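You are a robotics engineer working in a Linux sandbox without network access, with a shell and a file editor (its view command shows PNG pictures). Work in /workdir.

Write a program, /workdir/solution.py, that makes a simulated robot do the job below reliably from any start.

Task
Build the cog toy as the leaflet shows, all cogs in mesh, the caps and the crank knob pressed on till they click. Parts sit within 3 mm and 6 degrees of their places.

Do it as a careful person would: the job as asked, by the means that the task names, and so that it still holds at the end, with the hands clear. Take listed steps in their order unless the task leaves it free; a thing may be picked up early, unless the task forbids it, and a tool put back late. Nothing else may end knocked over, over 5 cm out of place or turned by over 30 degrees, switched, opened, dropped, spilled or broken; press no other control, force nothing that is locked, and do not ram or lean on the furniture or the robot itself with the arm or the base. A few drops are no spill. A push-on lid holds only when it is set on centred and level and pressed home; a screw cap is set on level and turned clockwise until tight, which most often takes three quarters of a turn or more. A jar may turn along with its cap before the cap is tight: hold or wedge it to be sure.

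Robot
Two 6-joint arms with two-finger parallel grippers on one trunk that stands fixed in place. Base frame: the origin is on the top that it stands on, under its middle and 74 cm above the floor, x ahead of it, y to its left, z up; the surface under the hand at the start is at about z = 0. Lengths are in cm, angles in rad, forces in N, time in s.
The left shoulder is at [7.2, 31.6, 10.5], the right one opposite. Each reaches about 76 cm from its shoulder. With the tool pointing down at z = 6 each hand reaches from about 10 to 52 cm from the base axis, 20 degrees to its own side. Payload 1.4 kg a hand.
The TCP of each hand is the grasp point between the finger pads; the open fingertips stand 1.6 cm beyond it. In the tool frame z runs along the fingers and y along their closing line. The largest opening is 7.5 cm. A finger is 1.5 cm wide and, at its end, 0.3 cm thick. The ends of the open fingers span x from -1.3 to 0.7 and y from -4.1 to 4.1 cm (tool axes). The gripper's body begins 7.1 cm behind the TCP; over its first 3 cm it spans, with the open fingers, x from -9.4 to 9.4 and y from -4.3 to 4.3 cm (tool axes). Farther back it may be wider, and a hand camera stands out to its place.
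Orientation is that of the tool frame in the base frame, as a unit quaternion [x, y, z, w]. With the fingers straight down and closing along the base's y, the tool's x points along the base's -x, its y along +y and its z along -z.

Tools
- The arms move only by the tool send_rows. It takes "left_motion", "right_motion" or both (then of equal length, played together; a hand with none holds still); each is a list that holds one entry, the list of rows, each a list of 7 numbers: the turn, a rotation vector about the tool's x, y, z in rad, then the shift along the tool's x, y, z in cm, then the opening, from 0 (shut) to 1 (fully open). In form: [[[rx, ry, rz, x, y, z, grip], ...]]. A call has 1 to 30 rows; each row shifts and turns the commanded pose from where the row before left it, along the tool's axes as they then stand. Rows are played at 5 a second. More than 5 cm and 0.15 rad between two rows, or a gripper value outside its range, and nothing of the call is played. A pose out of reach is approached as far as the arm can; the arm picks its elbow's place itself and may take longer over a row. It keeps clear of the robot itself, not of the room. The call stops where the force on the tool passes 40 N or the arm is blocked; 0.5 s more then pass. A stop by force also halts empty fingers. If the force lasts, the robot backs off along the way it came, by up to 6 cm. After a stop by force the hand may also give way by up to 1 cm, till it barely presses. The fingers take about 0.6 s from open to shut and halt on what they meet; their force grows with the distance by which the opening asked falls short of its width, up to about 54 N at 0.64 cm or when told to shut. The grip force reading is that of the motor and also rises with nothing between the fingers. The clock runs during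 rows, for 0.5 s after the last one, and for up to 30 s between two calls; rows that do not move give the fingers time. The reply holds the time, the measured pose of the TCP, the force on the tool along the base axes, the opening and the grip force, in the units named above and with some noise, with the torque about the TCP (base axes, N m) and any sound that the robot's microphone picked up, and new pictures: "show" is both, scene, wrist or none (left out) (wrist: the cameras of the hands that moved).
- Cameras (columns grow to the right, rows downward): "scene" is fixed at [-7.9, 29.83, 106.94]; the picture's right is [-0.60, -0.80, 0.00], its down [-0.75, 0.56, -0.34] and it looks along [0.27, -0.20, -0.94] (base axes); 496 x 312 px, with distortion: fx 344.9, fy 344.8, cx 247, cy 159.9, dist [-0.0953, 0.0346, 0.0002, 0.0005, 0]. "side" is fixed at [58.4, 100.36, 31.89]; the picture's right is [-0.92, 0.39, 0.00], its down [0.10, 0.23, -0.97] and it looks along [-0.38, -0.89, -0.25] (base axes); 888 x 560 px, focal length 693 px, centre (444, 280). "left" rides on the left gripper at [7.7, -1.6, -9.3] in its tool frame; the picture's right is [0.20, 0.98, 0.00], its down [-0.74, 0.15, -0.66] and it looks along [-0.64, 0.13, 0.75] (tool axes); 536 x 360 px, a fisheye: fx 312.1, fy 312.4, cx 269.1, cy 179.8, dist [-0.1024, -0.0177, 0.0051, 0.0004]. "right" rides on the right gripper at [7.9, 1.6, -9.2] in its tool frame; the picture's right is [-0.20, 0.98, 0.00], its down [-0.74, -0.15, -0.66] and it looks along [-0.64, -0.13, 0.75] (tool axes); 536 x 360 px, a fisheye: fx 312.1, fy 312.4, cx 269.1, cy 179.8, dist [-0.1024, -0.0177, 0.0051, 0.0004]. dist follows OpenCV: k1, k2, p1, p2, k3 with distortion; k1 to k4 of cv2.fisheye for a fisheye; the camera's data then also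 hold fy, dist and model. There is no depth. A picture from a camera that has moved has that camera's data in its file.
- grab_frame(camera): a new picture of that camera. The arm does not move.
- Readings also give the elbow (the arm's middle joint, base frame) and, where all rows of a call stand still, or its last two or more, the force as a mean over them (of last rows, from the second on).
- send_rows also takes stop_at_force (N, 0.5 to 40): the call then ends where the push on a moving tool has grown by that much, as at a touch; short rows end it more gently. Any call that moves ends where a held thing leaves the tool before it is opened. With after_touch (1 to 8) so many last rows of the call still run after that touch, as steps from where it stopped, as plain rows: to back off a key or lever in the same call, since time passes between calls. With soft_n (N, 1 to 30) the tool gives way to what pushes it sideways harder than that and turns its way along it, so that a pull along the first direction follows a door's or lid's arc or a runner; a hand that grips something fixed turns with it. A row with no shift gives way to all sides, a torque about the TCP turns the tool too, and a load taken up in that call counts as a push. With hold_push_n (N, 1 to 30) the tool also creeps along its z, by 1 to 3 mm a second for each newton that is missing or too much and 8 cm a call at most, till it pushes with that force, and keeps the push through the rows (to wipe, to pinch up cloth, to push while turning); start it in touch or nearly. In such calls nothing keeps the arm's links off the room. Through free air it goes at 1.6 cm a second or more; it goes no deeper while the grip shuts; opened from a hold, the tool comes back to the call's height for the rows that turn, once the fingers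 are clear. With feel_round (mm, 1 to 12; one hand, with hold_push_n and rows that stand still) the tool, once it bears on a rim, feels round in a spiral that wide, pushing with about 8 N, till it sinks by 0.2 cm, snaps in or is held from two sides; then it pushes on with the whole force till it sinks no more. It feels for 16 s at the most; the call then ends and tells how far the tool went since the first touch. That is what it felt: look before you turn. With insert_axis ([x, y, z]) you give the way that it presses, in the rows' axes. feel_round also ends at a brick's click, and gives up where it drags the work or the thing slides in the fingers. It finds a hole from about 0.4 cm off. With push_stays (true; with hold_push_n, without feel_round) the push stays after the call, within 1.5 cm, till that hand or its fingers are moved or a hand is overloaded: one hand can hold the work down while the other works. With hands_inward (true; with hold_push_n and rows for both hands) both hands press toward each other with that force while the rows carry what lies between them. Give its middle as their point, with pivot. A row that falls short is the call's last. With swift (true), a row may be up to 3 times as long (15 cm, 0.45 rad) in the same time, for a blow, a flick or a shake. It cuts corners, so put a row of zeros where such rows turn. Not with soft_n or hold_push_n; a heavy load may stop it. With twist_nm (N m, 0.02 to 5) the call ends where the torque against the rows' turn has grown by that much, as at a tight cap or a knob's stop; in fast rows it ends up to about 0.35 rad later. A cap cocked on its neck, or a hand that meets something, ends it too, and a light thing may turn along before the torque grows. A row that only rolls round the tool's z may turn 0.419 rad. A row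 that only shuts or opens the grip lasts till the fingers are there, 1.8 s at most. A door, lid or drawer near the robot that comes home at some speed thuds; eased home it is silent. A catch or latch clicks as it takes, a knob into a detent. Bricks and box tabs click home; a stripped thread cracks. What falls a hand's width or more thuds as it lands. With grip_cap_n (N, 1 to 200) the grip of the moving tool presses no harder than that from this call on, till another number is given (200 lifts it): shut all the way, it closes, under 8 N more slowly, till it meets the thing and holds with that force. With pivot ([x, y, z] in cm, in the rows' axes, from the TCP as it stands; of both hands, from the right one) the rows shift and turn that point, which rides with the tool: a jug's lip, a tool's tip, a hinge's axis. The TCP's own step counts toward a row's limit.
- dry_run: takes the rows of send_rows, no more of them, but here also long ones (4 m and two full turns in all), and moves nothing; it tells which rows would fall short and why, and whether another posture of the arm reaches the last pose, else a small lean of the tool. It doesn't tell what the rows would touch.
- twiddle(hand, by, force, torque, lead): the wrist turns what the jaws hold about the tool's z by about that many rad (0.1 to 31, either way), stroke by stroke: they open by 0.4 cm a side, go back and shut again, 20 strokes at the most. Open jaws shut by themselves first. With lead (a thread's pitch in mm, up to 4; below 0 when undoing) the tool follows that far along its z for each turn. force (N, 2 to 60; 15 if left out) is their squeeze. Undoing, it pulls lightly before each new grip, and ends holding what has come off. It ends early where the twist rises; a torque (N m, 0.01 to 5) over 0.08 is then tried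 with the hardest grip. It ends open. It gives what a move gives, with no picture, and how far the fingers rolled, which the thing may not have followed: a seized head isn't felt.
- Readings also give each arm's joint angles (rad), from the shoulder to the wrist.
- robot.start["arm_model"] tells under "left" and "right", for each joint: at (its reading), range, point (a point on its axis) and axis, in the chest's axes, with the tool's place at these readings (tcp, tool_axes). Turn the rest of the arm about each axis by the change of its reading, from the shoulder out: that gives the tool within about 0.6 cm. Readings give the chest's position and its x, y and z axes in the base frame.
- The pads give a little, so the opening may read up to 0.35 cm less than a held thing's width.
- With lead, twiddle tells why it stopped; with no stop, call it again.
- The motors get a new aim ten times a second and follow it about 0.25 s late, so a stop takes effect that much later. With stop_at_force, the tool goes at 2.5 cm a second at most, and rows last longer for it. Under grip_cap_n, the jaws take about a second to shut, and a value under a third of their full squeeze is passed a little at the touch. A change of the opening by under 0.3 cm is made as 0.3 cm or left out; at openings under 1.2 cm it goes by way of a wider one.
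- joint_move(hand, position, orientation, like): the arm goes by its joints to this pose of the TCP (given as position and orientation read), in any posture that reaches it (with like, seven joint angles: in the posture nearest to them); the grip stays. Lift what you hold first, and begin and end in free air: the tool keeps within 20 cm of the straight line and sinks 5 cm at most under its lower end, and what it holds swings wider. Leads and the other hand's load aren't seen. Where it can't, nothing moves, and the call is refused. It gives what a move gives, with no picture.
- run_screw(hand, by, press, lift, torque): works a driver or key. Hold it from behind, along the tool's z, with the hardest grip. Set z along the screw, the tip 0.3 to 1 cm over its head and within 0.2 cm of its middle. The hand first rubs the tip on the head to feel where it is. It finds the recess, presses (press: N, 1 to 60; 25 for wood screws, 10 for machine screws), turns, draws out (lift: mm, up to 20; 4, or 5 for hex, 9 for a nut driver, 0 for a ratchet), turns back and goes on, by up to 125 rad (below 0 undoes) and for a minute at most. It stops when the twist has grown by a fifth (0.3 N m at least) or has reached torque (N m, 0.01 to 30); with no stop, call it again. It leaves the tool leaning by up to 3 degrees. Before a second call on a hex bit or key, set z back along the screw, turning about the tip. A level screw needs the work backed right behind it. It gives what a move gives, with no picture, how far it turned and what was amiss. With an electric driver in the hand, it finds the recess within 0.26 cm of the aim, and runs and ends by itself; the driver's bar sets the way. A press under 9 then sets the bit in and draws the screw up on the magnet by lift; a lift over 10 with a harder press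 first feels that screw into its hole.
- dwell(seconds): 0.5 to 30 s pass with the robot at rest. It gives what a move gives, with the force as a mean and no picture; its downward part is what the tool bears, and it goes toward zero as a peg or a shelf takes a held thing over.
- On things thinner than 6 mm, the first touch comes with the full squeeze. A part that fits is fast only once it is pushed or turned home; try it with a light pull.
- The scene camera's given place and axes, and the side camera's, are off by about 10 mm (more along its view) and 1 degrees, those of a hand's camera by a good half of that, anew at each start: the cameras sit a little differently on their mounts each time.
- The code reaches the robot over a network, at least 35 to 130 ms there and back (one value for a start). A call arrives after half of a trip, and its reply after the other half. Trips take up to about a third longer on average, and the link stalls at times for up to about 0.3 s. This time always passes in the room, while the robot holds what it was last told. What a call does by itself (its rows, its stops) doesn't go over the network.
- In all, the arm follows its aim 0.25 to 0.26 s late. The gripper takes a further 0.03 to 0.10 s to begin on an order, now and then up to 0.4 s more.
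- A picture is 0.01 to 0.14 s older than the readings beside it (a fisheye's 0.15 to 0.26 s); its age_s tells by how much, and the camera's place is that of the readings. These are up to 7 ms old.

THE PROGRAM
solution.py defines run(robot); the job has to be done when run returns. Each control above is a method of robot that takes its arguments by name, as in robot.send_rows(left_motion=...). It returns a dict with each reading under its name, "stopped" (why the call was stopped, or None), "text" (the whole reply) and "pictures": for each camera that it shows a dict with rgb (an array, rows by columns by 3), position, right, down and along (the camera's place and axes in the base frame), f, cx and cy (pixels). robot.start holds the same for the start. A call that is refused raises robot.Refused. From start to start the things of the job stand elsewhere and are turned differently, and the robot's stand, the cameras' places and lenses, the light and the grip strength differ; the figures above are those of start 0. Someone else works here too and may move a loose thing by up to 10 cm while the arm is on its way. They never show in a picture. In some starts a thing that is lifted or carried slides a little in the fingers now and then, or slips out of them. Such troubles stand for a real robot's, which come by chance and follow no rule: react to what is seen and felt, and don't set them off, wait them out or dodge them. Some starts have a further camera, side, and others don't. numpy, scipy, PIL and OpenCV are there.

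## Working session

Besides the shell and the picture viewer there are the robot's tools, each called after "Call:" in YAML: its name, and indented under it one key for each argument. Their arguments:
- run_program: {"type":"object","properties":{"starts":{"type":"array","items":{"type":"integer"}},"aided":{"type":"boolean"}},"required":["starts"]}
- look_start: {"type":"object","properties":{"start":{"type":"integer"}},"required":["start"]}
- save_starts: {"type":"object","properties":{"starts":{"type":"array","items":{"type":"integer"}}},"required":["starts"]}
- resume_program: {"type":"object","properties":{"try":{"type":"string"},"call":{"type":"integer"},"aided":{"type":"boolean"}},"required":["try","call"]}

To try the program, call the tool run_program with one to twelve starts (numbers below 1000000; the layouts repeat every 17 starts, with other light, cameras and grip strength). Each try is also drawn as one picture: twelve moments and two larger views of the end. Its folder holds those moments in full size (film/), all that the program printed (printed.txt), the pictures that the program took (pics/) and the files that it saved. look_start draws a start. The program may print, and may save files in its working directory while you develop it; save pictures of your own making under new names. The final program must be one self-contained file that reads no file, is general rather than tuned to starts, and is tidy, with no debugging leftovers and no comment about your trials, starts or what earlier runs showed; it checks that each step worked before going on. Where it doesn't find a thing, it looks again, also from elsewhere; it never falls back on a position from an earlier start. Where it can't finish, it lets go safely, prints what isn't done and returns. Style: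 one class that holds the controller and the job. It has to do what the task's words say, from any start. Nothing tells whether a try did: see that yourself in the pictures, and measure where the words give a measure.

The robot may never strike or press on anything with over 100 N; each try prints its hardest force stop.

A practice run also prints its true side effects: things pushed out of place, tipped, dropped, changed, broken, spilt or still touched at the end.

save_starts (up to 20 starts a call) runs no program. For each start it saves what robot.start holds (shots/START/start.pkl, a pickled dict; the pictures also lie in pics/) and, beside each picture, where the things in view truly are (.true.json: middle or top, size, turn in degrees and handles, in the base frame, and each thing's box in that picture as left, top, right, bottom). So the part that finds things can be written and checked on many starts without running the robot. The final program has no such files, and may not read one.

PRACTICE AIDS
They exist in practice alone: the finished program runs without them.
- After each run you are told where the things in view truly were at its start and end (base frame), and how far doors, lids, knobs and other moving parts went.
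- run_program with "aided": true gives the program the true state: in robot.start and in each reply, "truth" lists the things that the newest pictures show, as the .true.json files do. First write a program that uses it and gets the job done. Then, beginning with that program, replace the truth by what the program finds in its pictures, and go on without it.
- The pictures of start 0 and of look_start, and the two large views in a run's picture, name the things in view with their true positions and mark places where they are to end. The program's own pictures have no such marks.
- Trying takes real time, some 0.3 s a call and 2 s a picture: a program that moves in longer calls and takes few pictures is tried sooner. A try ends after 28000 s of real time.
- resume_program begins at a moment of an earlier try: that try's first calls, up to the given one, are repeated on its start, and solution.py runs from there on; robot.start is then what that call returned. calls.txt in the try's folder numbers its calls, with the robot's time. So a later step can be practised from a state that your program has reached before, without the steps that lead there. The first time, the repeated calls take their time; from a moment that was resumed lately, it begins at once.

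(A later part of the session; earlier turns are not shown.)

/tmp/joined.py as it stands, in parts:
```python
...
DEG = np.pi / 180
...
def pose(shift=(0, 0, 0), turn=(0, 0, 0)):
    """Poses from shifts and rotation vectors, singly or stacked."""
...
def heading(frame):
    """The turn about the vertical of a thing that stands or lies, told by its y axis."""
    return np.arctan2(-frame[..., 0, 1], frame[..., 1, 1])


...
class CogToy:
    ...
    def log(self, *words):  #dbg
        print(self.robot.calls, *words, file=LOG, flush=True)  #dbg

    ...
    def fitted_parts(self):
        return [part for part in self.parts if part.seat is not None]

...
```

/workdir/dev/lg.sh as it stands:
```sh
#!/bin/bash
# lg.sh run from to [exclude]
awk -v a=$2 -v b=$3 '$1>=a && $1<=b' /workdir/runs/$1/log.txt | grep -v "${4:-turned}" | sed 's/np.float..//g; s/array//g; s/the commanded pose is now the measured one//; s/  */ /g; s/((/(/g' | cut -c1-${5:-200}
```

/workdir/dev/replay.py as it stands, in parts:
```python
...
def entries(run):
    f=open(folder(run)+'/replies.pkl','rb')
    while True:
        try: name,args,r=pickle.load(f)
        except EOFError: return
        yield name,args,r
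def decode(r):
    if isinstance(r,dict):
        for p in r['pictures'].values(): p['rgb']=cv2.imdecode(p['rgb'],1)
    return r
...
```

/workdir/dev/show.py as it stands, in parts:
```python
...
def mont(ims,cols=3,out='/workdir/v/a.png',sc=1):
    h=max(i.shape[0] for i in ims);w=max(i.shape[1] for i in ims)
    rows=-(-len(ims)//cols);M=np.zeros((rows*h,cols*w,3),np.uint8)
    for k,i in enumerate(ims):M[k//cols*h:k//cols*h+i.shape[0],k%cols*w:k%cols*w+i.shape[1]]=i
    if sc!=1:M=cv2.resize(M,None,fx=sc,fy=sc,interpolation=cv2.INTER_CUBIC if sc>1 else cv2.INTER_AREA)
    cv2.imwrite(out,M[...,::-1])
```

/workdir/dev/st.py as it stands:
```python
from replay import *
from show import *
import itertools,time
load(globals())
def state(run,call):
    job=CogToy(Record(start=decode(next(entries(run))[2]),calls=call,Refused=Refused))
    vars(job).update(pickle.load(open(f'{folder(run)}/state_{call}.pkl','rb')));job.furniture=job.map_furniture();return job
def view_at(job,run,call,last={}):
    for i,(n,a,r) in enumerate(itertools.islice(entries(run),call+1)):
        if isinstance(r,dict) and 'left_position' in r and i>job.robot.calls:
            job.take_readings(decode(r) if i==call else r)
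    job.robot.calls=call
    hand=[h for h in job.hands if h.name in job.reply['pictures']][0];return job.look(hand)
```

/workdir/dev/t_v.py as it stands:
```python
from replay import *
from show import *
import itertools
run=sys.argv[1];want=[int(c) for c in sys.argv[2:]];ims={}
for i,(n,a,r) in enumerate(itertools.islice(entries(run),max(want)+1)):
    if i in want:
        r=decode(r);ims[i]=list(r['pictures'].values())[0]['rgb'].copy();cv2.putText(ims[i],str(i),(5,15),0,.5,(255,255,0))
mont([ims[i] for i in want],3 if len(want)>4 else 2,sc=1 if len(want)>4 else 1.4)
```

```bash
cd /workdir/dev; ./lg.sh 014_start1 394 470 turned 220; cat ../runs/014_start1/printed.txt | tail -20
```

```text
394 glide [0. 0. 3.5] miss [-0.02 -0.11 -0.24] [-0.38 0.13 0.22] F [-0.1, -0.4, -0.2]
394 == knob 0 held ([10.47, -7.27, 3.24]), 'upright', (0.4)) right board tilts 0 0
398 travel right [29.71 -3.27 12.1 ] way 2 rows 8 1.53 1.07
400 glide [-0.08 -0.32 -0.82] miss [-0.09 -0.01 -0.35] [-0.49 0.28 0.27] F [0.8, 0.5, 0.2]
400 held [(0.93), 29, ([-0.01, -0.11, -0.02, -0. , -0.01, 0. ])), (0.96), 27, ([ 0.17, -0.08, -0.42, 0.01, -0.07, 0. ]))]
400 board 0.83 433 [-0.13 -0.3 0. -0. -0. -0. ] [0.02 0.01 0.03]
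401 glide [-0.13 -0.3 -0.06] miss [-0.05 0. 0.09] [ 0.39 0.53 -0.31] F [0.9, 2.2, 0.4]
402 glide [ 0.05 -0. -0.39] miss [ 0.11 -0.17 0.02] [ 0.07 -0.32 -0.3 ] F [0.2, -1.0, -0.4]
403 glide [-0.11 0.17 -0.02] miss [ 0.17 -0.08 0.26] [ 0.27 -0.43 -0.36] F [0.3, 0.7, 0.1]
404 glide [-0.17 0.08 -0.26] miss [ 0.03 -0.02 0.12] [ 0.21 -0.27 -0.01] F [0.1, -0.7, 0.7]
405 glide [ 0. 0. -1.48] miss [-0.14 0.02 0.01] [-0.15 0.21 0.16] F [0.2, 0.0, -0.1]
406 glide [ 0. 0. -2.2] miss [ 0. -0.07 2.05] [ 1.04 -1.47 0. ] F [-1.6, 1.5, 10.4]
407 glide [ 0. 0. -1.2] miss [ 0.01 -0.01 1.13] [ 0.24 -0.52 0.15] F [-2.1, 0.8, 16.7]
408 glide [ 0. 0. -1.2] miss [-0.08 0.01 1.15] [ 0.28 -0.93 -0.01] F [-3.1, 0.7, 21.9]
409 glide [ 0. 0. -1.2] miss [-0.02 -0.22 0.95] [-0.12 -0.97 -0.02] F [-3.9, 0.6, 25.6]
410 glide [ 0. 0. -1.2] miss [-0.02 -0.03 0.79] [-0. -0.25 -0. ] F [-5.3, 0.4, 30.8]
411 glide [0. 0. 5.72] miss [ 0.2 0.3 -5.04] [-1.2 2.46 0.11] F [-1.7, -0.9, 4.3]
412 glide [0. 0. 2.89] miss [-0.11 0.25 -1.49] [-0.77 1.7 0. ] F [0.1, -1.2, -0.6]
413 glide [ 0.12 -0.22 0.89] miss [ 0.1 0.1 -0.22] [-0.11 0.42 0.01] F [-0.1, 0.1, -0.9]
413 held [(0.81), 26, ([-0.36, -0.02, 0.11, -0. , -0.04, -0. ])), (1.0), 25, ([-0.24, 0.02, -0.28, 0. , -0.12, -0. ]))]
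413 board 0.81 448 [-0.13 -0.31 0.05 -0. -0. -0. ] [0.02 0.01 0.03]
414 glide [-0.19 0.2 -0.43] miss [ 0.1 -0.19 0.48] [ 1.07 -0.11 -0.16] F [0.2, 0.0, -1.2]
415 glide [-0.1 0.19 -0.78] miss [ 0.01 -0.04 0.01] [-0.44 0.2 -0.12] F [-0.1, -0.4, 0.3]
416 glide [ 0. 0. -1.36] miss [0.03 0.04 0.11] [-0. -0.26 -0.09] F [0.2, 0.2, 1.2]
417 glide [ 0. 0. -2.2] miss [ 0.02 -0.02 2.08] [ 0.21 -1.52 0.6 ] F [-0.5, 1.8, 11.2]
418 glide [ 0. 0. -1.2] miss [-0.06 -0.05 1.1 ] [ 0.32 -1.08 0.17] F [-2.0, 0.9, 15.2]
419 glide [ 0. 0. -1.2] miss [-0.01 -0.05 1.11] [ 0.18 -0.87 0.05] F [-3.7, 2.3, 20.8]
420 glide [ 0. 0. -1.2] miss [-0.11 -0.15 1.02] [ 0.09 -0.82 0.05] F [-4.6, 0.9, 25.9]
421 glide [ 0. 0. -1.2] miss [-0.03 -0.06 0.87] [-0.24 -0.64 0.27] F [-6.0, 2.4, 28.6]
422 glide [0. 0. 5.84] miss [ 0.29 0.15 -5.24] [-0.46 3.45 -0.69] F [-0.5, -1.2, 4.9]
423 glide [0. 0. 2.74] miss [ 0.08 0.14 -0.96] [-0.28 0.92 -0.16] F [-0.7, -0.9, 0.2]
424 glide [-0.21 0.06 0.36] miss [ 0.04 0.08 -0.38] [-0.34 0.15 0.05] F [0.1, 0.3, -0.5]
424 held [(0.88), 24, ([-0.29, -0.03, 0.07, -0.01, -0.04, -0. ])), (1.0), 24, ([-0.19, -0.01, -0.23, -0. , -0.09, 0. ]))]
424 board 0.81 449 [-0.18 -0.34 0.08 -0. 0. -0. ] [0.02 0.01 0.03]
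425 glide [-0.06 -0.31 0.11] miss [0.3 0.01 0.09] [ 0.62 0.62 -0.28] F [0.2, -0.1, -0.1]
426 glide [-0.3 -0.01 -0.39] miss [-0.21 -0.11 -0.11] [-0.39 0.17 0.31] F [0.4, 0.5, 0.6]
427 glide [0.21 0.11 0. ] miss [-0.19 -0.08 0.11] [-0.31 -0.02 0.08] F [-0.6, -0.4, 0.7]
428 glide [0.19 0.08 0. ] miss [-0.01 0.18 0.1 ] [ 0.24 -0.2 0.05] F [0.3, 0.6, 0.1]
429 glide [ 0.01 -0.18 -0.1 ] miss [-0.03 0.12 0.01] [ 0.13 -0.14 0.09] F [0.8, 1.4, 0.4]
430 glide [ 0. 0. -1.36] miss [ 0.01 -0.06 0.04] [-0.01 0. 0.04] F [-0.1, 0.9, 0.2]
431 glide [ 0. 0. -2.2] miss [ 0.14 -0.1 1.94] [ 0.42 -1.38 -0.03] F [-1.5, 2.7, 10.2]
432 glide [ 0. 0. -1.2] miss [-0.09 -0.03 1.17] [ 0.77 -0.94 0.2 ] F [-2.7, 2.9, 15.9]
433 glide [ 0. 0. -1.2] miss [-0.02 0.03 1.13] [ 0.34 -0.57 0.05] F [-3.1, 3.0, 21.4]
434 glide [ 0. 0. -1.2] miss [-0.12 -0.08 1. ] [-0.19 -0.79 0.28] F [-4.9, 3.7, 25.4]
435 glide [ 0. 0. -1.2] miss [-0.03 0. 0.88] [ 0.21 -0.5 0.3 ] F [-6.7, 2.8, 28.8]
436 glide [0. 0. 5.77] miss [ 0.22 0.15 -5.12] [-0.58 2.63 -0.92] F [-1.4, -1.3, 2.9]
437 glide [0. 0. 2.85] miss [ 0.31 -0.04 -1.04] [-0.9 1.01 -0.11] F [-0.3, -0.2, -1.0]
438 glide [-0.39 0.01 0.44] miss [ 0.14 -0.07 -0.01] [-0.34 -0.01 -0.19] F [-0.6, 0.4, -1.1]
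438 held [(1.0), 23, ([-0.12, 0.02, 0.04, 0. , -0.02, -0. ])), (1.0), 23, ([-0.09, 0.03, -0.06, 0. , -0.04, -0. ]))]
438 board 0.85 459 [-0.21 -0.31 0.07 -0. 0. -0. ] [0.02 0.01 0.03]
439 glide [-0.15 0.13 -0.35] miss [-0.05 0.03 0.11] [ 0.3 0.57 -0.14] F [-0.6, -0.3, 0.0]
440 glide [ 0.05 -0.03 -0.41] miss [ 0.01 -0.01 -0.05] [ 0.21 0.22 -0.02] F [0.0, 0.1, 0.7]
441 glide [ 0. 0. -1.3] miss [0.05 0.07 0.11] [-0.05 -0.1 0.01] F [0.3, 0.3, -1.0]
442 glide [ 0. 0. -2.2] miss [ 0.03 -0.01 1.82] [ 0.15 -1.61 0.53] F [-0.8, 2.8, 9.8]
443 glide [ 0. 0. -1.2] miss [-0.09 0.02 1.1 ] [ 0.17 -0.87 0.17] F [-2.5, 3.5, 15.4]
444 glide [ 0. 0. -1.2] miss [-0.07 -0.01 1.16] [ 0.26 -0.91 0.34] F [-2.6, 4.3, 20.6]
445 glide [ 0. 0. -1.2] miss [-0.1 -0.04 1.07] [ 0.03 -0.66 0.14] F [-4.7, 4.4, 25.2]
446 glide [ 0. 0. -1.2] miss [-0.04 -0.05 1.03] [ 0.06 -0.8 0.31] F [-5.3, 3.7, 28.8]
447 glide [0. 0. 5.83] miss [ 0.26 0.12 -5.35] [-0.35 3.26 -1.08] F [-1.2, 0.0, 3.6]
448 glide [0. 0. 2.88] miss [ 0.08 0.12 -1.12] [-0.93 1.15 -0.14] F [-0.3, -0.9, 1.0]
449 glide [-0.14 -0.2 0.52] miss [-0.01 0.08 -0.12] [0.05 0.32 0.31] F [0.2, -0.1, 0.5]
449 held [(1.0), 23, ([-0. , -0.02, 0. , 0. , -0.01, -0. ])), (1.0), 23, ([ 0.09, -0. , -0.2 , 0. , -0.04, -0. ]))]
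449 board 0.84 459 [-0.13 -0.35 0.09 -0. 0. -0. ] [0.01 0.01 0.03]
450 glide [ 0.07 -0.13 -0.23] miss [0.09 0.05 0.19] [0.37 0.03 0.01] F [0.2, -0.1, -0.6]
451 glide [-0.09 -0.05 -0.49] miss [-0.01 -0.12 0.05] [-0.05 0.12 -0.37] F [0.3, 1.3, 0.9]
452 glide [ 0.01 0.12 -0.05] miss [ 0.06 -0.11 0.01] [ 0.1 0.16 -0.47] F [0.9, -0.3, 0.4]
453 glide [-0.06 0.11 -0.01] miss [ 0.04 0.05 -0.03] [ 0.16 -0.09 0.11] F [0.6, -0.3, 0.6]
454 glide [ 0. 0. -1.32] miss [-0.02 -0.04 0.14] [-0.07 -0.1 -0. ] F [0.6, 0.8, 0.1]
455 glide [ 0. 0. -2.2] miss [ 0.04 -0.02 1.75] [ 0.34 -1.46 0.49] F [-1.7, 1.2, 8.6]
456 glide [ 0. 0. -1.2] miss [-0.1 0.03 1.12] [-0.17 -1.17 0.6 ] F [-1.8, 2.3, 14.4]
457 glide [ 0. 0. -1.2] miss [-0.02 0.01 1.14] [ 0.59 -0.57 0.09] F [-2.1, 3.7, 20.0]
458 glide [ 0. 0. -1.2] miss [-0.06 -0.05 1.08] [ 0.16 -0.86 0.27] F [-4.3, 4.6, 23.8]
459 glide [ 0. 0. -1.2] miss [-0.05 -0.04 1.04] [-0.16 -0.93 0.46] F [-5.4, 3.4, 27.6]
460 glide [ 0. 0. -1.2] miss [-0.04 -0. 0.83] [-0.47 -0.52 0.2 ] F [-5.9, 3.3, 31.4]
461 glide [0. 0. 6.61] miss [ 0.32 0.18 -5.85] [ 0.16 3.87 -1.29] F [-0.7, -1.1, 4.5]
462 glide [0. 0. 2.99] miss [ 0.21 0.02 -0.94] [-0.58 0.81 -0.36] F [-0.3, -1.7, -0.6]
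462 TROUBLE the knob does not go on
463 glide [0. 0. 2.] miss [-0. 0.01 -0.14] [-0.06 0.16 0.08] F [-0.6, -0.6, 0.1]
463 == knob 0 held ([30. , -3.36, 9.1 ]), 'upright', (0.9)) right board tilts 12 12
464 travel right [29.53 -3.23 11.96] way 1 rows 4 1.53 1.2
466 glide [-0.09 0.11 -0.36] miss [-0.04 0.1 0.06] [-0.08 0.17 0.23] F [1.1, 0.1, -0.2]
466 held [(1.0), 23, ([-0.05, -0.02, 0. , -0. , -0.01, 0. ])), (1.0), 22, ([ 0.02, 0. , -0.17, 0. , -0.04, -0. ]))]
466 board 0.82 758 [-0.06 -0.24 -0. 0. -0. -0.01] [0.01 0.01 0.02]
467 glide [-0.02 -0.36 -0.42] miss [-0.04 -0.05 -0.09] [ 0.26 -0.07 -0.02] F [1.0, 0.7, 0.6]
468 glide [ 0.04 0.05 -0.21] miss [-0. 0. 0.12] [ 0.37 -0.1 -0.01] F [0.4, 0.2, 0.2]
469 glide [ 0. 0. -1.47] miss [0.06 0.18 0.25] [-0.2 -0.18 -0.01] F [0.6, -0.7, 0.6]
470 glide [ 0. 0. -2.2] miss [ 0.29 -0.03 1.64] [ 0.24 -1.94 0.28] F [-0.9, 1.2, 6.2]
trouble: the cap can not be put on as it is held
trouble: there is no clear way
trouble: the knob does not go on
trouble: the knob does not go on
trouble: the knob does not go on
trouble: the knob does not go on
Stopped because the knob does not go on. Not put on: knob at axle 1.
```

View /workdir/runs/014_start1/film.png

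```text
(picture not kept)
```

```bash
cd /workdir/dev; cat replay.py show.py; cat > t_k1.py <<'EOF'
from st import *
run='014_start1'
job=state(run,394)
print([ (p.kind, round(heading(p.seat)/DEG,1)) for p in job.fitted_parts() if 'cog' in p.kind], job.board.pose[:3,3], heading(job.board.pose)/DEG)
ims=[]
for i,(n,a,r) in enumerate(itertools.islice(entries(run),660)):
    if i>235 and isinstance(r,dict) and r.get('pictures'):
        t=[x for x in r.get('truth',[]) if 'red' in x['name'] or 'knob' in x['name']]
        if t: print(i,t)
EOF
python t_k1.py | cut -c1-400 | head -30; python t_v.py 014_start1 400 413 449 540
```

```text
import pickle,cv2,glob,sys,json
import numpy as np
np.set_printoptions(precision=2,suppress=True,linewidth=200)
class End(BaseException):pass
class Refused(Exception):pass
def folder(run): return glob.glob(f'/workdir/runs/*{run}')[-1]
def entries(run):
    f=open(folder(run)+'/replies.pkl','rb')
    while True:
        try: name,args,r=pickle.load(f)
        except EOFError: return
        yield name,args,r
def decode(r):
    if isinstance(r,dict):
        for p in r['pictures'].values(): p['rgb']=cv2.imdecode(p['rgb'],1)
    return r
class Replay:
    Refused=Refused
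    def __init__(s,run,stop=10**9):
        s.it=entries(run);s.start=decode(next(s.it)[2]);s.calls=0;s.stop=stop
    def __getattr__(s,name):
        def call(**a):
            if s.calls>=s.stop: raise End
            try:n,args,r=next(s.it)
            except StopIteration: raise End
            s.calls+=1
            if n!=name: print('DIVERGED at',s.calls,n,name);raise End
            if isinstance(r,str): raise Refused(r)
            return decode(r)
        return call
def source(): return ''.join(open(f).read() for f in ['/workdir/src/a_base.py','/workdir/src/b_ctrl.py']+sorted(glob.glob('/workdir/src/c_*.py')))
def load(g):
    g['LOG']=open('/tmp/log.txt','w')
    open('/tmp/joined.py','w').write(source());exec(compile(source(),'/tmp/joined.py','exec'),g)
def truth(start):
    T={}
    for f in glob.glob(f'/workdir/shots/{start%17}/pics/*.true.json'):
        for t in json.load(open(f))['things']: T[t['name'],tuple(t['centre'])]=t
    return list(T.values())
import numpy as np,cv2,pickle,sys
def mont(ims,cols=3,out='/workdir/v/a.png',sc=1):
    h=max(i.shape[0] for i in ims);w=max(i.shape[1] for i in ims)
    rows=-(-len(ims)//cols);M=np.zeros((rows*h,cols*w,3),np.uint8)
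    for k,i in enumerate(ims):M[k//cols*h:k//cols*h+i.shape[0],k%cols*w:k%cols*w+i.shape[1]]=i
    if sc!=1:M=cv2.resize(M,None,fx=sc,fy=sc,interpolation=cv2.INTER_CUBIC if sc>1 else cv2.INTER_AREA)
    cv2.imwrite(out,M[...,::-1])
[('blue cog', np.float64(-20.2)), ('yellow cog', np.float64(-151.8)), ('purple cog', np.float64(-36.5)), ('green cog', np.float64(139.1)), ('red cog', np.float64(94.5))] [ 26.23 -12.35   0.  ] -89.63034772618923
239 [{'name': 'red cog', 'centre': [27.5, -4.0, 5.5], 'size': [8.8, 8.8, 2.2], 'yaw': 48.0, 'tilt': 0, 'foot_top_z': [4.4, 6.6]}]
246 [{'name': 'red cog', 'centre': [27.5, -4.0, 5.5], 'size': [8.8, 8.8, 2.2], 'yaw': 48.0, 'tilt': 0, 'foot_top_z': [4.4, 6.6]}]
254 [{'name': 'red cog', 'centre': [27.5, -4.0, 5.5], 'size': [8.8, 8.8, 2.2], 'yaw': 48.0, 'tilt': 0, 'foot_top_z': [4.4, 6.6]}]
258 [{'name': 'red cog', 'centre': [27.5, -4.0, 5.5], 'size': [8.8, 8.8, 2.2], 'yaw': 48.0, 'tilt': 0, 'foot_top_z': [4.4, 6.6]}]
265 [{'name': 'red cog', 'centre': [27.5, -4.0, 5.5], 'size': [8.8, 8.8, 2.2], 'yaw': 48.0, 'tilt': 0, 'foot_top_z': [4.4, 6.6]}]
272 [{'name': 'red cog', 'centre': [27.5, -4.0, 5.5], 'size': [8.8, 8.8, 2.2], 'yaw': 48.0, 'tilt': 0, 'foot_top_z': [4.4, 6.6]}]
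276 [{'name': 'red cog', 'centre': [27.5, -4.0, 5.5], 'size': [8.8, 8.8, 2.2], 'yaw': 48.0, 'tilt': 0, 'foot_top_z': [4.4, 6.6]}]
283 [{'name': 'red cog', 'centre': [27.5, -4.0, 5.5], 'size': [8.8, 8.8, 2.2], 'yaw': 48.0, 'tilt': 0, 'foot_top_z': [4.4, 6.6]}]
291 [{'name': 'red cog', 'centre': [27.5, -4.0, 5.5], 'size': [8.8, 8.8, 2.2], 'yaw': 48.0, 'tilt': 0, 'foot_top_z': [4.4, 6.6]}]
296 [{'name': 'red cog', 'centre': [27.5, -4.0, 5.5], 'size': [8.8, 8.8, 2.2], 'yaw': 48.0, 'tilt': 0, 'foot_top_z': [4.4, 6.6]}]
303 [{'name': 'red cog', 'centre': [27.5, -4.0, 5.5], 'size': [8.8, 8.8, 2.2], 'yaw': 48.0, 'tilt': 0, 'foot_top_z': [4.4, 6.6]}]
307 [{'name': 'red cog', 'centre': [27.5, -4.0, 5.5], 'size': [8.8, 8.8, 2.2], 'yaw': 48.0, 'tilt': 0, 'foot_top_z': [4.4, 6.6]}]
318 [{'name': 'red cog', 'centre': [27.5, -4.0, 5.5], 'size': [8.8, 8.8, 2.2], 'yaw': 48.0, 'tilt': 0, 'foot_top_z': [4.4, 6.6]}]
322 [{'name': 'red cog', 'centre': [27.5, -4.4, 5.5], 'size': [8.8, 8.8, 2.2], 'yaw': 48.0, 'tilt': 0, 'foot_top_z': [4.4, 6.6]}]
329 [{'name': 'red cog', 'centre': [27.5, -4.4, 5.5], 'size': [8.8, 8.8, 2.2], 'yaw': 48.0, 'tilt': 0, 'foot_top_z': [4.4, 6.6]}]
337 [{'name': 'red cog', 'centre': [27.5, -4.4, 5.5], 'size': [8.8, 8.8, 2.2], 'yaw': 48.0, 'tilt': 0, 'foot_top_z': [4.4, 6.6]}]
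344 [{'name': 'red cog', 'centre': [27.5, -4.4, 5.5], 'size': [8.8, 8.8, 2.2], 'yaw': 48.0, 'tilt': 0, 'foot_top_z': [4.4, 6.6]}]
351 [{'name': 'red cog', 'centre': [27.5, -4.4, 5.5], 'size': [8.8, 8.8, 2.2], 'yaw': 48.0, 'tilt': 0, 'foot_top_z': [4.4, 6.6]}]
361 [{'name': 'red cog', 'centre': [27.5, -4.4, 5.5], 'size': [8.8, 8.8, 2.2], 'yaw': 48.0, 'tilt': 0, 'foot_top_z': [4.4, 6.6]}]
367 [{'name': 'red cog', 'centre': [27.5, -4.4, 5.5], 'size': [8.8, 8.8, 2.2], 'yaw': 48.0, 'tilt': 0, 'foot_top_z': [4.4, 6.6]}]
376 [{'name': 'red cog', 'centre': [27.5, -4.4, 5.5], 'size': [8.8, 8.8, 2.2], 'yaw': 48.0, 'tilt': 0, 'foot_top_z': [4.4, 6.6]}]
382 [{'name': 'red cog', 'centre': [27.5, -4.4, 5.5], 'size': [8.8, 8.8, 2.2], 'yaw': 48.0, 'tilt': 0, 'foot_top_z': [4.4, 6.6]}]
390 [{'name': 'red cog', 'centre': [27.5, -4.4, 5.5], 'size': [8.8, 8.8, 2.2], 'yaw': 48.0, 'tilt': 0, 'foot_top_z': [4.4, 6.6]}]
400 [{'name': 'red cog', 'centre': [27.5, -4.4, 5.5], 'size': [8.8, 8.8, 2.2], 'yaw': 48.0, 'tilt': 0, 'foot_top_z': [4.4, 6.6]}]
413 [{'name': 'red cog', 'centre': [27.5, -4.3, 5.5], 'size': [8.8, 8.8, 2.2], 'yaw': 50.0, 'tilt': 0, 'foot_top_z': [4.4, 6.6]}]
424 [{'name': 'red cog', 'centre': [27.5, -4.3, 5.5], 'size': [8.8, 8.8, 2.2], 'yaw': 49.0, 'tilt': 0, 'foot_top_z': [4.4, 6.6]}]
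438 [{'name': 'red cog', 'centre': [27.5, -4.3, 5.5], 'size': [8.8, 8.8, 2.2], 'yaw': 51.0, 'tilt': 0, 'foot_top_z': [4.4, 6.6]}]
449 [{'name': 'red cog', 'centre': [27.5, -4.3, 5.5], 'size': [8.8, 8.8, 2.2], 'yaw': 50.0, 'tilt': 0, 'foot_top_z': [4.4, 6.6]}]
466 [{'name': 'red cog', 'centre': [27.5, -4.3, 5.5], 'size': [8.8, 8.8, 2.2], 'yaw': 51.0, 'tilt': 0, 'foot_top_z': [4.4, 6.6]}]Traceback (most recent call last):
  File "/workdir/dev/t_v.py", line 7, in <module>
    r=decode(r);ims[i]=list(r['pictures'].values())[0]['rgb'].copy();cv2.putText(ims[i],str(i),(5,15),0,.5,(255,255,0))
                       ~~~~~~~~~~~~~~~~~~~~~~~~~~~~^^^
IndexError: list index out of range
```

```bash
cd /workdir/dev; grep -n "red cog" ../runs/014_start1/log.txt | head -12 | sed 's/np.float..//g; s/array//g' | cut -c1-200;  ./lg.sh 014_start1 205 245 "xx" 220; python t_v.py 014_start1 221 227 239 400
```

```text
39:44   new red cog [ 22.6  -36.41   1.07] upright 0.93 False
41:44 survey [('cap', 'upright', [45.7, 30.6], 7.0), ('blue cog', 'upright', [32.3, 30.1], 3.8), ('short spacer', 'upright', [42.0, 0.7], 7.7), ('cap', 'upright', [47.3, 9.4], 9.0), ('cap', 'upright',
260:218 == red cog 0 free (([ 22.62, -36.37,   0.  ]), 'upright', (0.3)) right board tilts 0 0
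267:224 == red cog 0 held (([ 22.62, -36.48,   2.93]), 'upright', (0.3)) right board tilts 0 0
286:235     red cog turned -0.0 0.69 225
305:246     red cog turned 0.0 0.71 209
319:254     red cog turned -0.1 0.78 207
338:265     red cog turned 0.1 0.87 103
351:272     red cog turned -0.1 0.77 140
370:283     red cog turned 0.3 0.8 214
384:291     red cog turned 0.1 0.79 213
413:307     red cog turned -0.2 0.98 47
205 glide [0. 0. 3.5] miss [-0.01 0.09 -0.26] [0.1 0.28 0.04] F [-1.2, 0.8, -0.5]
205 == purple cog 4 held ([ 54.68, -47.23, 3.19]), 'upright', (0.8)) right board tilts 12 12
206 travel right [ 28.86 -21.96 10.67] way 1 rows 33 1.26 1.0
209 glide [-0.12 0.02 -0.65] miss [-0.03 -0.05 0.15] [-0.2 0.15 0.12] F [0.5, 0.8, -0.4]
209 held [(0.73), 123, ([-0.19, -0.11, 0.05, 0.01, -0.04, 0. ])), (0.76), 123, ([-0.22, -0.11, 0.06, 0. , -0.05, -0. ]))]
209 blue cog turned -0.0 0.84 58
209 yellow cog turned -0.0 0.93 43
209 green cog turned -0.1 0.89 54
209 board 0.89 263 [ 0.02 0.05 0.06 -0. -0. -0. ] [0.01 0.01 0.02]
210 glide [-0.05 0.02 -0.38] miss [-0.03 0. 0.09] [ 0.46 -0.47 0.55] F [0.2, -0.7, 0.0]
211 glide [ 0.03 -0. -0.39] miss [-0.03 0.09 -0.03] [-0.2 0.12 0.05] F [0.0, 0.4, 0.7]
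212 glide [ 0.03 -0.09 0. ] miss [ 0.02 0.1 -0.04] [-0.17 -0.07 -0.16] F [0.4, -0.4, 0.7]
213 glide [-0.02 -0.1 0. ] miss [-0.07 0. -0.12] [-0.44 0.11 -0.11] F [0.7, 0.5, 0.1]
214 glide [ 0. 0. -1.21] miss [0.1 0.03 0.18] [ 0.27 -0.2 -0.04] F [-0.9, 0.3, 0.2]
215 glide [ 0. 0. -1.9] miss [ 0.04 -0.01 0.09] [-0.15 -0.02 0.1 ] F [-0.5, -0.2, 0.3]
216 glide [ 0. 0. -0.49] miss [0.02 0.05 0.27] [ 0.17 -0.12 0.11] F [-0.2, -0.6, 3.2]
218 glide [0. 0. 4.55] miss [-0.04 -0.02 -0.52] [-0.18 0.24 -0.02] F [-0.1, 0.1, -0.3]
218 blue cog turned 0.0 0.74 100
218 yellow cog turned -0.1 0.93 55
218 purple cog turned -0.4 0.74 145
218 green cog turned 0.1 0.81 81
218 board 0.74 498 [-0.07 0.05 0.09 -0. 0. 0. ] [0.02 0.02 0.03]
218 check (0.74), 145, ([ 0.04, -0.01, 0.03, 0. , 0. , -0. ]))
218 == red cog 0 free ([ 22.62, -36.37, 0. ]), 'upright', (0.3)) right board tilts 0 0
219 travel right [ 22.67 -36.43 6.46] way 1 rows 21 2.76 1.2
220 hover (0.71), 235, ([ 0. , -0.04, 0.01, -0. , 0. , -0. ]), ([0.01, 0.02, 0.04])) [ 1.22 -0.16]
221 glide [-0.16 -0.14 -2.84] miss [-0.04 -0.02 0.14] [ 0.14 -0.26 -0.28] F [-0.1, -0.3, 0.0]
222 glide [ 0.04 0.02 -0.94] miss [-0.11 0. 0.03] [ 0.23 -0.05 -0.33] F [-0.1, 0.0, 2.4]
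223 gripped 2.41
224 glide [0. 0. 3.5] miss [ 0.04 -0.06 -0.58] [ 0.1 0.25 -0.08] F [-0.3, 0.3, -0.7]
224 == red cog 0 held ([ 22.62, -36.48, 2.93]), 'upright', (0.3)) right board tilts 0 0
226 travel right [27.07 -3.56 12.18] way 2 rows 13 1.66 0.76
228 glide [-0.16 0.05 -0.77] miss [ 0.02 -0.06 -0.06] [-0.3 0.3 0.01] F [0.0, -0.2, 0.0]
228 held [(0.7), 185, ([-0.07, 0.02, -0. , 0.01, 0. , 0. ])), (0.71), 185, ([-0.07, 0.02, -0. , 0.01, 0.01, 0. ]))]
228 blue cog turned 0.0 0.9 157
228 yellow cog turned 0.0 0.88 150
228 purple cog turned -0.3 0.91 125
228 green cog turned 0.1 0.87 119
228 board 0.87 735 [-0.09 -0.03 -0.06 0. 0. 0. ] [0.02 0.02 0.03]
229 glide [-0.2 -0.02 -0.38] miss [ 0.01 0.04 -0.01] [-0.16 -0.19 -0.23] F [-0.3, -1.1, 0.0]
230 glide [-0.01 -0.04 -0.29] miss [-0.07 -0.03 -0. ] [ 0.07 -0.09 -0.04] F [-0.6, -0.6, -1.2]
231 glide [ 0. 0. -1.4] miss [0. 0.05 0.27] [ 0.1 -0.12 0.08] F [-0.3, -0.3, 0.6]
232 glide [ 0. 0. -1.99] miss [ 0.08 -0.01 0.12] [ 0.2 -0.23 -0.09] F [0.1, -0.1, 0.4]
233 glide [ 0. 0. -0.52] miss [-0.05 0. 0.12] [-0.02 0.02 0.12] F [0.2, -0.3, 2.0]
235 glide [0. 0. 4.7] miss [-0.07 -0.07 -0.59] [-0.29 0.22 -0.01] F [0.7, 0.6, 0.6]
235 blue cog turned -0.2 0.85 157
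235 yellow cog turned -0.0 0.91 166
235 purple cog turned -0.0 0.92 126
235 green cog turned -0.2 0.86 134
235 red cog turned -0.0 0.69 225
235 board 0.83 1024 [-0.05 -0.03 -0. 0. 0. 0. ] [0.02 0.02 0.02]
235 check (0.69), 225, ([-0.01, 0.02, -0.01, -0. , -0. , -0. ]))
235 == cap 0 free ([41.95, 12.33, 0. ]), 'upright', (0.3)) left board tilts 0 0
236 travel right [ 19.43 -43.45 14. ] way 1 rows 14 2.58 1.2
238 travel left [42.02 12.29 5.5 ] way 1 rows 14 1.9 1.2
239 hover (1.0), 38, ([ 0.11, 0.18, 0.01, 0. , -0. , 0. ]), ([0.05, 0.02, 0.08])) [ 0.73 -0.73]
240 glide [-0.54 -0.17 -2.77] miss [-0.27 0.13 -0.41] [0.42 0.63 0.11] F [2.4, -0.6, 0.3]
241 glide [ 0.27 -0.13 -0.39] miss [-0.02 -0.02 0.08] [-0.02 -0.19 -0.2 ] F [1.2, 0.8, 0.4]
242 gripped 2.0
243 glide [0. 0. 3.5] miss [-0.12 0.02 -0.3 ] [0.02 0.1 0. ] F [2.2, -1.4, -0.6]
243 == cap 0 held ([41.89, 12.49, 3.2 ]), 'upright', (0.3)) left board tilts 0 0
244 travel left [26.94 -3.61 11.27] way 1 rows 15 1.17 1.06Traceback (most recent call last):
  File "/workdir/dev/t_v.py", line 7, in <module>
    r=decode(r);ims[i]=list(r['pictures'].values())[0]['rgb'].copy();cv2.putText(ims[i],str(i),(5,15),0,.5,(255,255,0))
                       ~~~~~~~~~~~~~~~~~~~~~~~~~~~~^^^
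IndexError: list index out of range
```

```bash
cd /workdir/dev; cat > t_k1.py <<'EOF'
from st import *
run='014_start1'
job=state(run,218)
p=[p for p in job.parts if p.kind=='red cog'][0]
print(heading(p.pose)/DEG,p.votes)
for i,(n,a,r) in enumerate(itertools.islice(entries(run),240)):
    if isinstance(r,dict) and r.get('pictures'):
        t=[x for x in r.get('truth',[]) if 'red' in x['name']]
        if t and (i<5 or i>215): print(i,t[0]['centre'],t[0]['yaw'])
job=state(run,224)
p=[p for p in job.parts if p.kind=='red cog'][0]
print(heading(p.pose)/DEG,p.votes)
job=state(run,235)
p=[p for p in job.parts if p.kind=='red cog'][0]
print(heading(job.board.pose@p.seat)/DEG,p.votes)
EOF
python t_k1.py; python t_v.py 014_start1 220 228 235 400
```

```text
-31.746733247130745 [ 1.22 -0.16  0.88  0.1  -0.69 -0.58 -0.6  -0.55 -0.44 -0.42 -0.23 -0.36  0.87  1.02  0.05  0.68]
0 [22.0, -36.6, 1.1] 11.0
2 [22.0, -36.6, 1.1] 11.0
4 [22.0, -36.6, 1.1] 11.0
218 [22.0, -36.6, 1.1] 11.0
220 [22.0, -36.6, 1.1] 11.0
228 [27.7, -4.1, 9.6] 48.0
235 [27.5, -4.0, 5.5] 48.0
239 [27.5, -4.0, 5.5] 48.0
-31.894412252701738 [ 1.15 -0.22  0.88 -0.14 -0.95 -0.79 -0.81 -0.77 -0.63 -0.53 -0.35 -0.47  0.84  0.89 -0.08  0.57]
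4.940592091150669 [ 1.15 -0.22  0.88 -0.14 -0.95 -0.79 -0.81 -0.77 -0.63 -0.53 -0.35 -0.47  0.84  0.89 -0.08  0.57]
```

View /workdir/v/a.png

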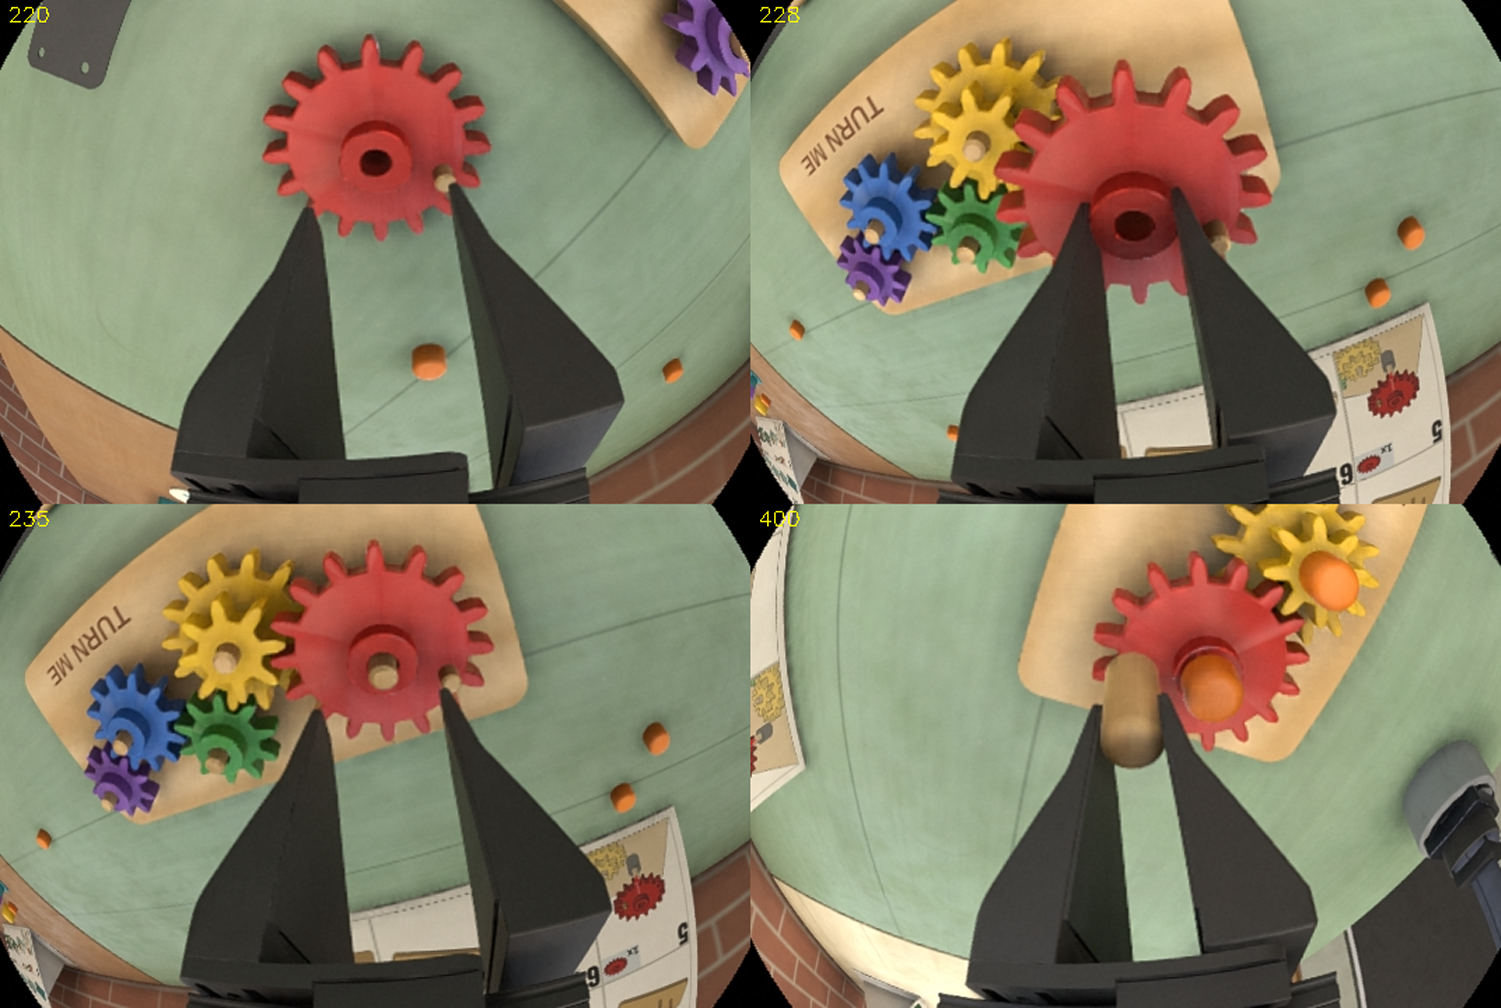

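```bash
cd /workdir/dev; ./lg.sh 014_start14 80 118 "turned" 200; python t_v.py 014_start14 82 88 98 103 112
```

```text
80 travel right [23.94 4.83 5.22] way 1 rows 7 0.91 0.74
81 hover (0.77), 72, ([-0.01, -0.13, 0.14, 0. , -0. , -0. ]), ([0.02, 0.02, 0.07])) [ 4. -4.]
82 glide [-0.09 -0.45 -2.92] miss [-0.04 0.12 0.24] [ 0.1 0.36 -0.01] F [0.6, -0.3, -0.2]
83 glide [ 0.04 -0.12 -1.04] miss [-0.01 0.04 -0.04] [ 0.15 0.18 -0.01] F [0.6, 0.2, 0.5]
84 gripped 1.94
85 glide [0. 0. 3.5] miss [-0.09 -0.02 -0.64] [-0.51 0.23 0.03] F [-0.4, 0.1, -0.7]
85 == short spacer 3 held ([23.85, 4.56, 2.95]), 'upright', (0.0)) right board tilts 1 0
86 travel right [ 23.46 -21.76 9.31] way 1 rows 9 1.39 0.79
88 glide [ 0.13 -0.19 -0.94] miss [ 0.17 -0.17 0.18] [ 0.47 -0.42 -0.28] F [-0.3, 0.6, -0.7]
88 held [(0.69), 46, ([-0.08, 0.09, 0.1 , 0.01, 0.01, -0. ])), (0.65), 48, ([-0.75, -0.07, 0.82, -0.01, 0.3 , 0. ]))]
88 board 0.88 367 [0.04 0.04 0.02 0. 0. 0. ] [0.01 0.01 0.01]
89 glide [-0.16 0.06 -0.47] miss [-0.01 -0.08 -0.03] [-0.04 -0.14 0.05] F [0.4, 0.7, 0.9]
90 glide [ 0.01 0.08 -0.27] miss [ 0.03 -0.07 -0.05] [-0.12 0.08 -0.13] F [-0.6, 0.5, -0.1]
91 glide [ 0. 0. -1.35] miss [-0.02 0.01 0.03] [0.09 0.15 0.03] F [-0.2, 0.0, 0.2]
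92 glide [ 0. 0. -0.73] miss [-0.08 0. 0.05] [-0. -0. -0.] F [0.1, -1.2, 0.2]
94 glide [0. 0. 3.35] miss [-0.13 -0.03 -0.33] [-0.28 0.6 -0.14] F [-0.1, -0.3, -0.3]
94 board 0.87 398 [ 0. 0.02 0.05 -0. 0. 0. ] [0.01 0.01 0.01]
94 check (0.82), 60, ([-0.02, -0.06, 0.04, 0. , -0. , -0. ]))
94 == short spacer 4 free ([27.16, 12.38, 0. ]), 'upright', (0.4)) right board tilts 0 0
95 travel right [27.09 12.4 5.22] way 1 rows 19 1.62 1.2
96 hover (0.88), 73, ([ 0.26, -0.01, 0.14, 0. , 0. , -0. ]), ([0.03, 0.02, 0.07])) [ 5. -5.]
97 glide [-0.2 0.11 -3.07] miss [-0.16 -0.05 0.06] [-0.18 -0. 0.17] F [-0.9, -3.8, -0.5]
98 glide [ 0.16 0.05 -0.86] miss [-0.06 0.14 0.1 ] [ 0.12 -0.26 0.17] F [1.0, 2.0, 0.7]
99 gripped 1.97
100 glide [0. 0. 3.5] miss [-0.02 -0.08 -0.49] [-0.09 0.02 0.09] F [-0.5, -1.6, 0.1]
100 == short spacer 4 held ([27.36, 12.37, 3.12]), 'upright', (0.0)) right board tilts 0 0
101 travel right [ 26.74 -26.37 9.37] way 1 rows 21 1.32 0.96
103 glide [-0.01 -0.31 -0.77] miss [ 0.08 -0.15 0.04] [ 0.13 -0.18 -0.25] F [-0.1, -0.3, 0.3]
103 held [(0.39), 49, ([-0.04, 0.03, 0. , 0. , -0.01, -0. ])), (0.68), 50, ([-0.81, -0.03, 0.87, -0. , 0.35, 0. ]))]
103 board 0.83 396 [-0.05 0.03 0.03 0. 0. 0. ] [0.01 0.01 0.02]
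104 glide [-1.72 -0.26 0.08] miss [-0.15 -0.03 0.09] [-0.46 0.37 -0.24] F [0.3, 0.0, -1.0]
105 glide [ 0.15 0.03 -0.39] miss [ 0.06 0.07 -0.02] [ 0.38 -0.57 -0.27] F [-0.2, 0.6, 0.3]
106 glide [-0.06 -0.07 0. ] miss [ 0.02 0.05 -0.15] [ 0.18 -0.11 0.08] F [0.2, -0.4, 0.1]
107 glide [ 0. 0. -1.23] miss [ 0.13 -0.03 0.57] [-0.1 -0.14 0.19] F [-0.1, 0.1, 3.9]
108 glide [0. 0. 0.22] miss [ 0.03 -0.01 -0.21] [-0. -0. -0.09] F [-1.3, -1.5, 1.6]
109 glide [ 0. 0. -1.29] miss [ 0.01 -0.02 1.13] [ 0.17 -1.16 -0.03] F [-2.9, -1.0, 11.4]
110 glide [0. 0. 0.78] miss [ 0.08 0.03 -0.74] [ 0.03 -0.11 0.04] F [-1.5, -0.4, 5.1]
111 glide [0. 0. 2.23] miss [-0.18 -0.02 -0.92] [-0.31 1.5 -0.02] F [-0.3, -0.5, 0.1]
112 glide [-0.1 0. 0.32] miss [ 0.07 -0.01 0.01] [-0.04 0.09 0.18] F [-0.1, -0.3, 0.2]
112 held [(0.65), 52, ([ 0.01, -0.04, 0.08, -0. , -0.01, 0. ])), (0.56), 50, ([-0.03, -0.04, 0.14, -0.01, 0.06, -0. ]))]
112 board 0.83 394 [-0.08 0.05 0.08 0. 0. 0. ] [0.01 0.01 0.01]
113 glide [-0.1 0.08 -0.27] miss [ 0.05 -0.09 0.22] [ 0.27 -0.2 -0.42] F [1.0, 0.2, 0.8]
114 glide [-0.05 0.09 -0.52] miss [-0.1 0.04 0.11] [ 0.03 -0.11 0.09] F [0.4, -0.6, 0.9]
115 glide [ 0.1 -0.04 -0.11] miss [-0.05 0.01 -0.03] [ 0.04 -0.22 0.08] F [-0.2, -1.0, 1.1]
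116 glide [ 0. 0. -1.37] miss [ 0.11 -0.01 0.43] [-0.09 -0.12 -0.03] F [-1.0, -0.5, 4.6]
117 glide [ 0. 0. -1.13] miss [0.05 0. 1.01] [ 0.04 -0.82 -0.08] F [-3.2, -1.7, 12.5]
118 glide [0. 0. 0.66] miss [ 0.05 -0.03 -0.63] [ 0.03 -0.13 0.1 ] F [-2.7, -1.1, 8.4]Traceback (most recent call last):
  File "/workdir/dev/t_v.py", line 7, in <module>
    r=decode(r);ims[i]=list(r['pictures'].values())[0]['rgb'].copy();cv2.putText(ims[i],str(i),(5,15),0,.5,(255,255,0))
                       ~~~~~~~~~~~~~~~~~~~~~~~~~~~~^^^
IndexError: list index out of range
```

```bash
cd /workdir/dev; cat > t_v.py <<'EOF'
from replay import *
from show import *
import itertools
run=sys.argv[1];args=sys.argv[2:];crop=None
if args[0]=='crop': crop=True;args=args[1:]
want=[int(c) for c in args];ims={}
for i,(n,a,r) in enumerate(itertools.islice(entries(run),max(want)+1)):
    if i in want and isinstance(r,dict) and r['pictures']:
        r=decode(r);im=list(r['pictures'].values())[0]['rgb'].copy()
        if crop: im=cv2.resize(im[80:220,190:350],None,fx=2.5,fy=2.5,interpolation=cv2.INTER_CUBIC)
        ims[i]=im;cv2.putText(im,str(i),(5,15),0,.5,(255,255,0))
want=[w for w in want if w in ims]
mont([ims[i] for i in want],3 if len(want)>4 or crop else 2,sc=1 if len(want)>4 or crop else 1.2)
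EOF
python t_v.py 014_start14 crop 73 88 103 112 94
```

```text
(no output)
```

View /workdir/v/a.png

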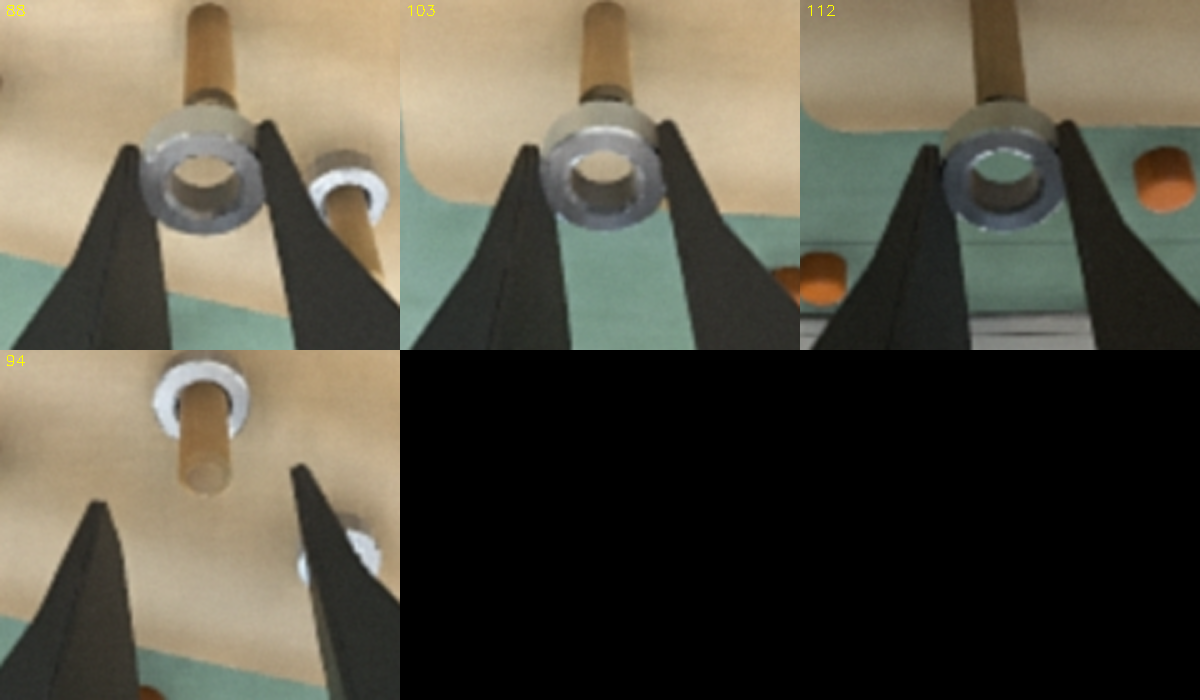

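```bash
cd /workdir/dev; cat > t_h0.py <<'EOF'
import re,glob,numpy as np
for f in sorted(glob.glob('/workdir/runs/01[24]_*/log.txt')):
    kind=None;first=False
    for l in open(f):
        m=re.match(r'\d+ == (\w+( spacer| cog)?) \d (free|held)',l)
        if m: kind=m.group(1)
        if 'gripped' in l: first=True
        if '  held [' in l and first:
            first=False
            s=re.sub(r'np\.float64|array','',l.split('held',1)[1])
            s=s.replace('None','(0,0,[0,0,0,0,0,0])')
            a,b=eval(s)
            pick=a if a[0]+.15>=b[0] else b
            if pick is b or np.linalg.norm(a[2][:3])>.3 or a[0]<.55: print(f.split('/')[3][1:],l.split()[0],kind,a[0],a[2],'|',b[0],b[2],'WIDE' if pick is b else '')
EOF
python t_h0.py
```

```text
12_start4 55 short spacer 0.54 [-0.05, -0.01, -0.1, -0.0, 0.0, -0.0] | 0.61 [-0.14, -0.03, -0.12, 0.0, 0.23, 0.0] 
14_start1 303 cap 0.76 [-0.13, -0.06, 0.0, -0.0, -0.0, 0.0] | 0.94 [-0.04, -0.05, -0.25, -0.0, -0.16, 0.0] WIDE
14_start12 53 short spacer 0.51 [-0.04, 0.07, 0.01, -0.0, 0.01, 0.0] | 0.46 [0.21, -0.02, -0.3, 0.0, 0.05, 0.0] 
14_start12 85 short spacer 0.68 [-0.05, 0.1, 0.09, 0.01, 0.01, -0.0] | 0.85 [-0.08, 0.1, 0.14, 0.01, 0.05, 0.0] WIDE
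14_start12 333 knob 1.0 [0.28, 0.05, 0.14, 0.0, -0.01, 0.0] | 1.0 [0.22, 0.03, 0.25, 0.0, -0.03, -0.0] 
14_start12 350 knob 0.67 [0.08, 0.03, -0.05, 0.01, 0.0, 0.0] | 0.93 [-0.04, 0.13, -0.14, -0.01, -0.05, 0.0] WIDE
14_start14 103 short spacer 0.39 [-0.04, 0.03, 0.0, 0.0, -0.01, -0.0] | 0.68 [-0.81, -0.03, 0.87, -0.0, 0.35, 0.0] WIDE
14_start2 57 short spacer 0.71 [0.04, -0.05, 0.04, -0.0, 0.02, 0.0] | 0.9 [0.03, -0.05, 0.01, -0.0, -0.07, 0.0] WIDE
14_start5 134 short spacer 0.5 [0.03, 0.06, 0.03, 0.0, 0.12, -0.0] | 0.56 [-0.56, -0.05, 0.48, -0.0, 0.35, -0.0] 
14_start5 291 purple cog 0.43 [-0.04, 0.1, -0.01, 0.01, -0.0, -0.02] | 0.6 [-0.22, 0.05, -0.0, 0.01, 0.03, 0.0] WIDE
14_start7 74 short spacer 0.66 [-0.05, -0.01, 0.01, 0.0, 0.01, -0.0] | 0.84 [-0.03, -0.02, 0.01, -0.0, 0.05, -0.0] WIDE
14_start8 172 tall spacer 0.75 [-0.13, -0.02, 0.09, -0.01, 0.02, 0.0] | 0.91 [-0.11, -0.03, 0.0, -0.01, -0.03, 0.0] WIDE
14_start8 479 knob 0.94 [-0.29, 0.05, -0.15, -0.01, -0.0, 0.0] | 1.0 [-0.04, 0.03, -0.45, -0.01, -0.09, -0.0] 
```

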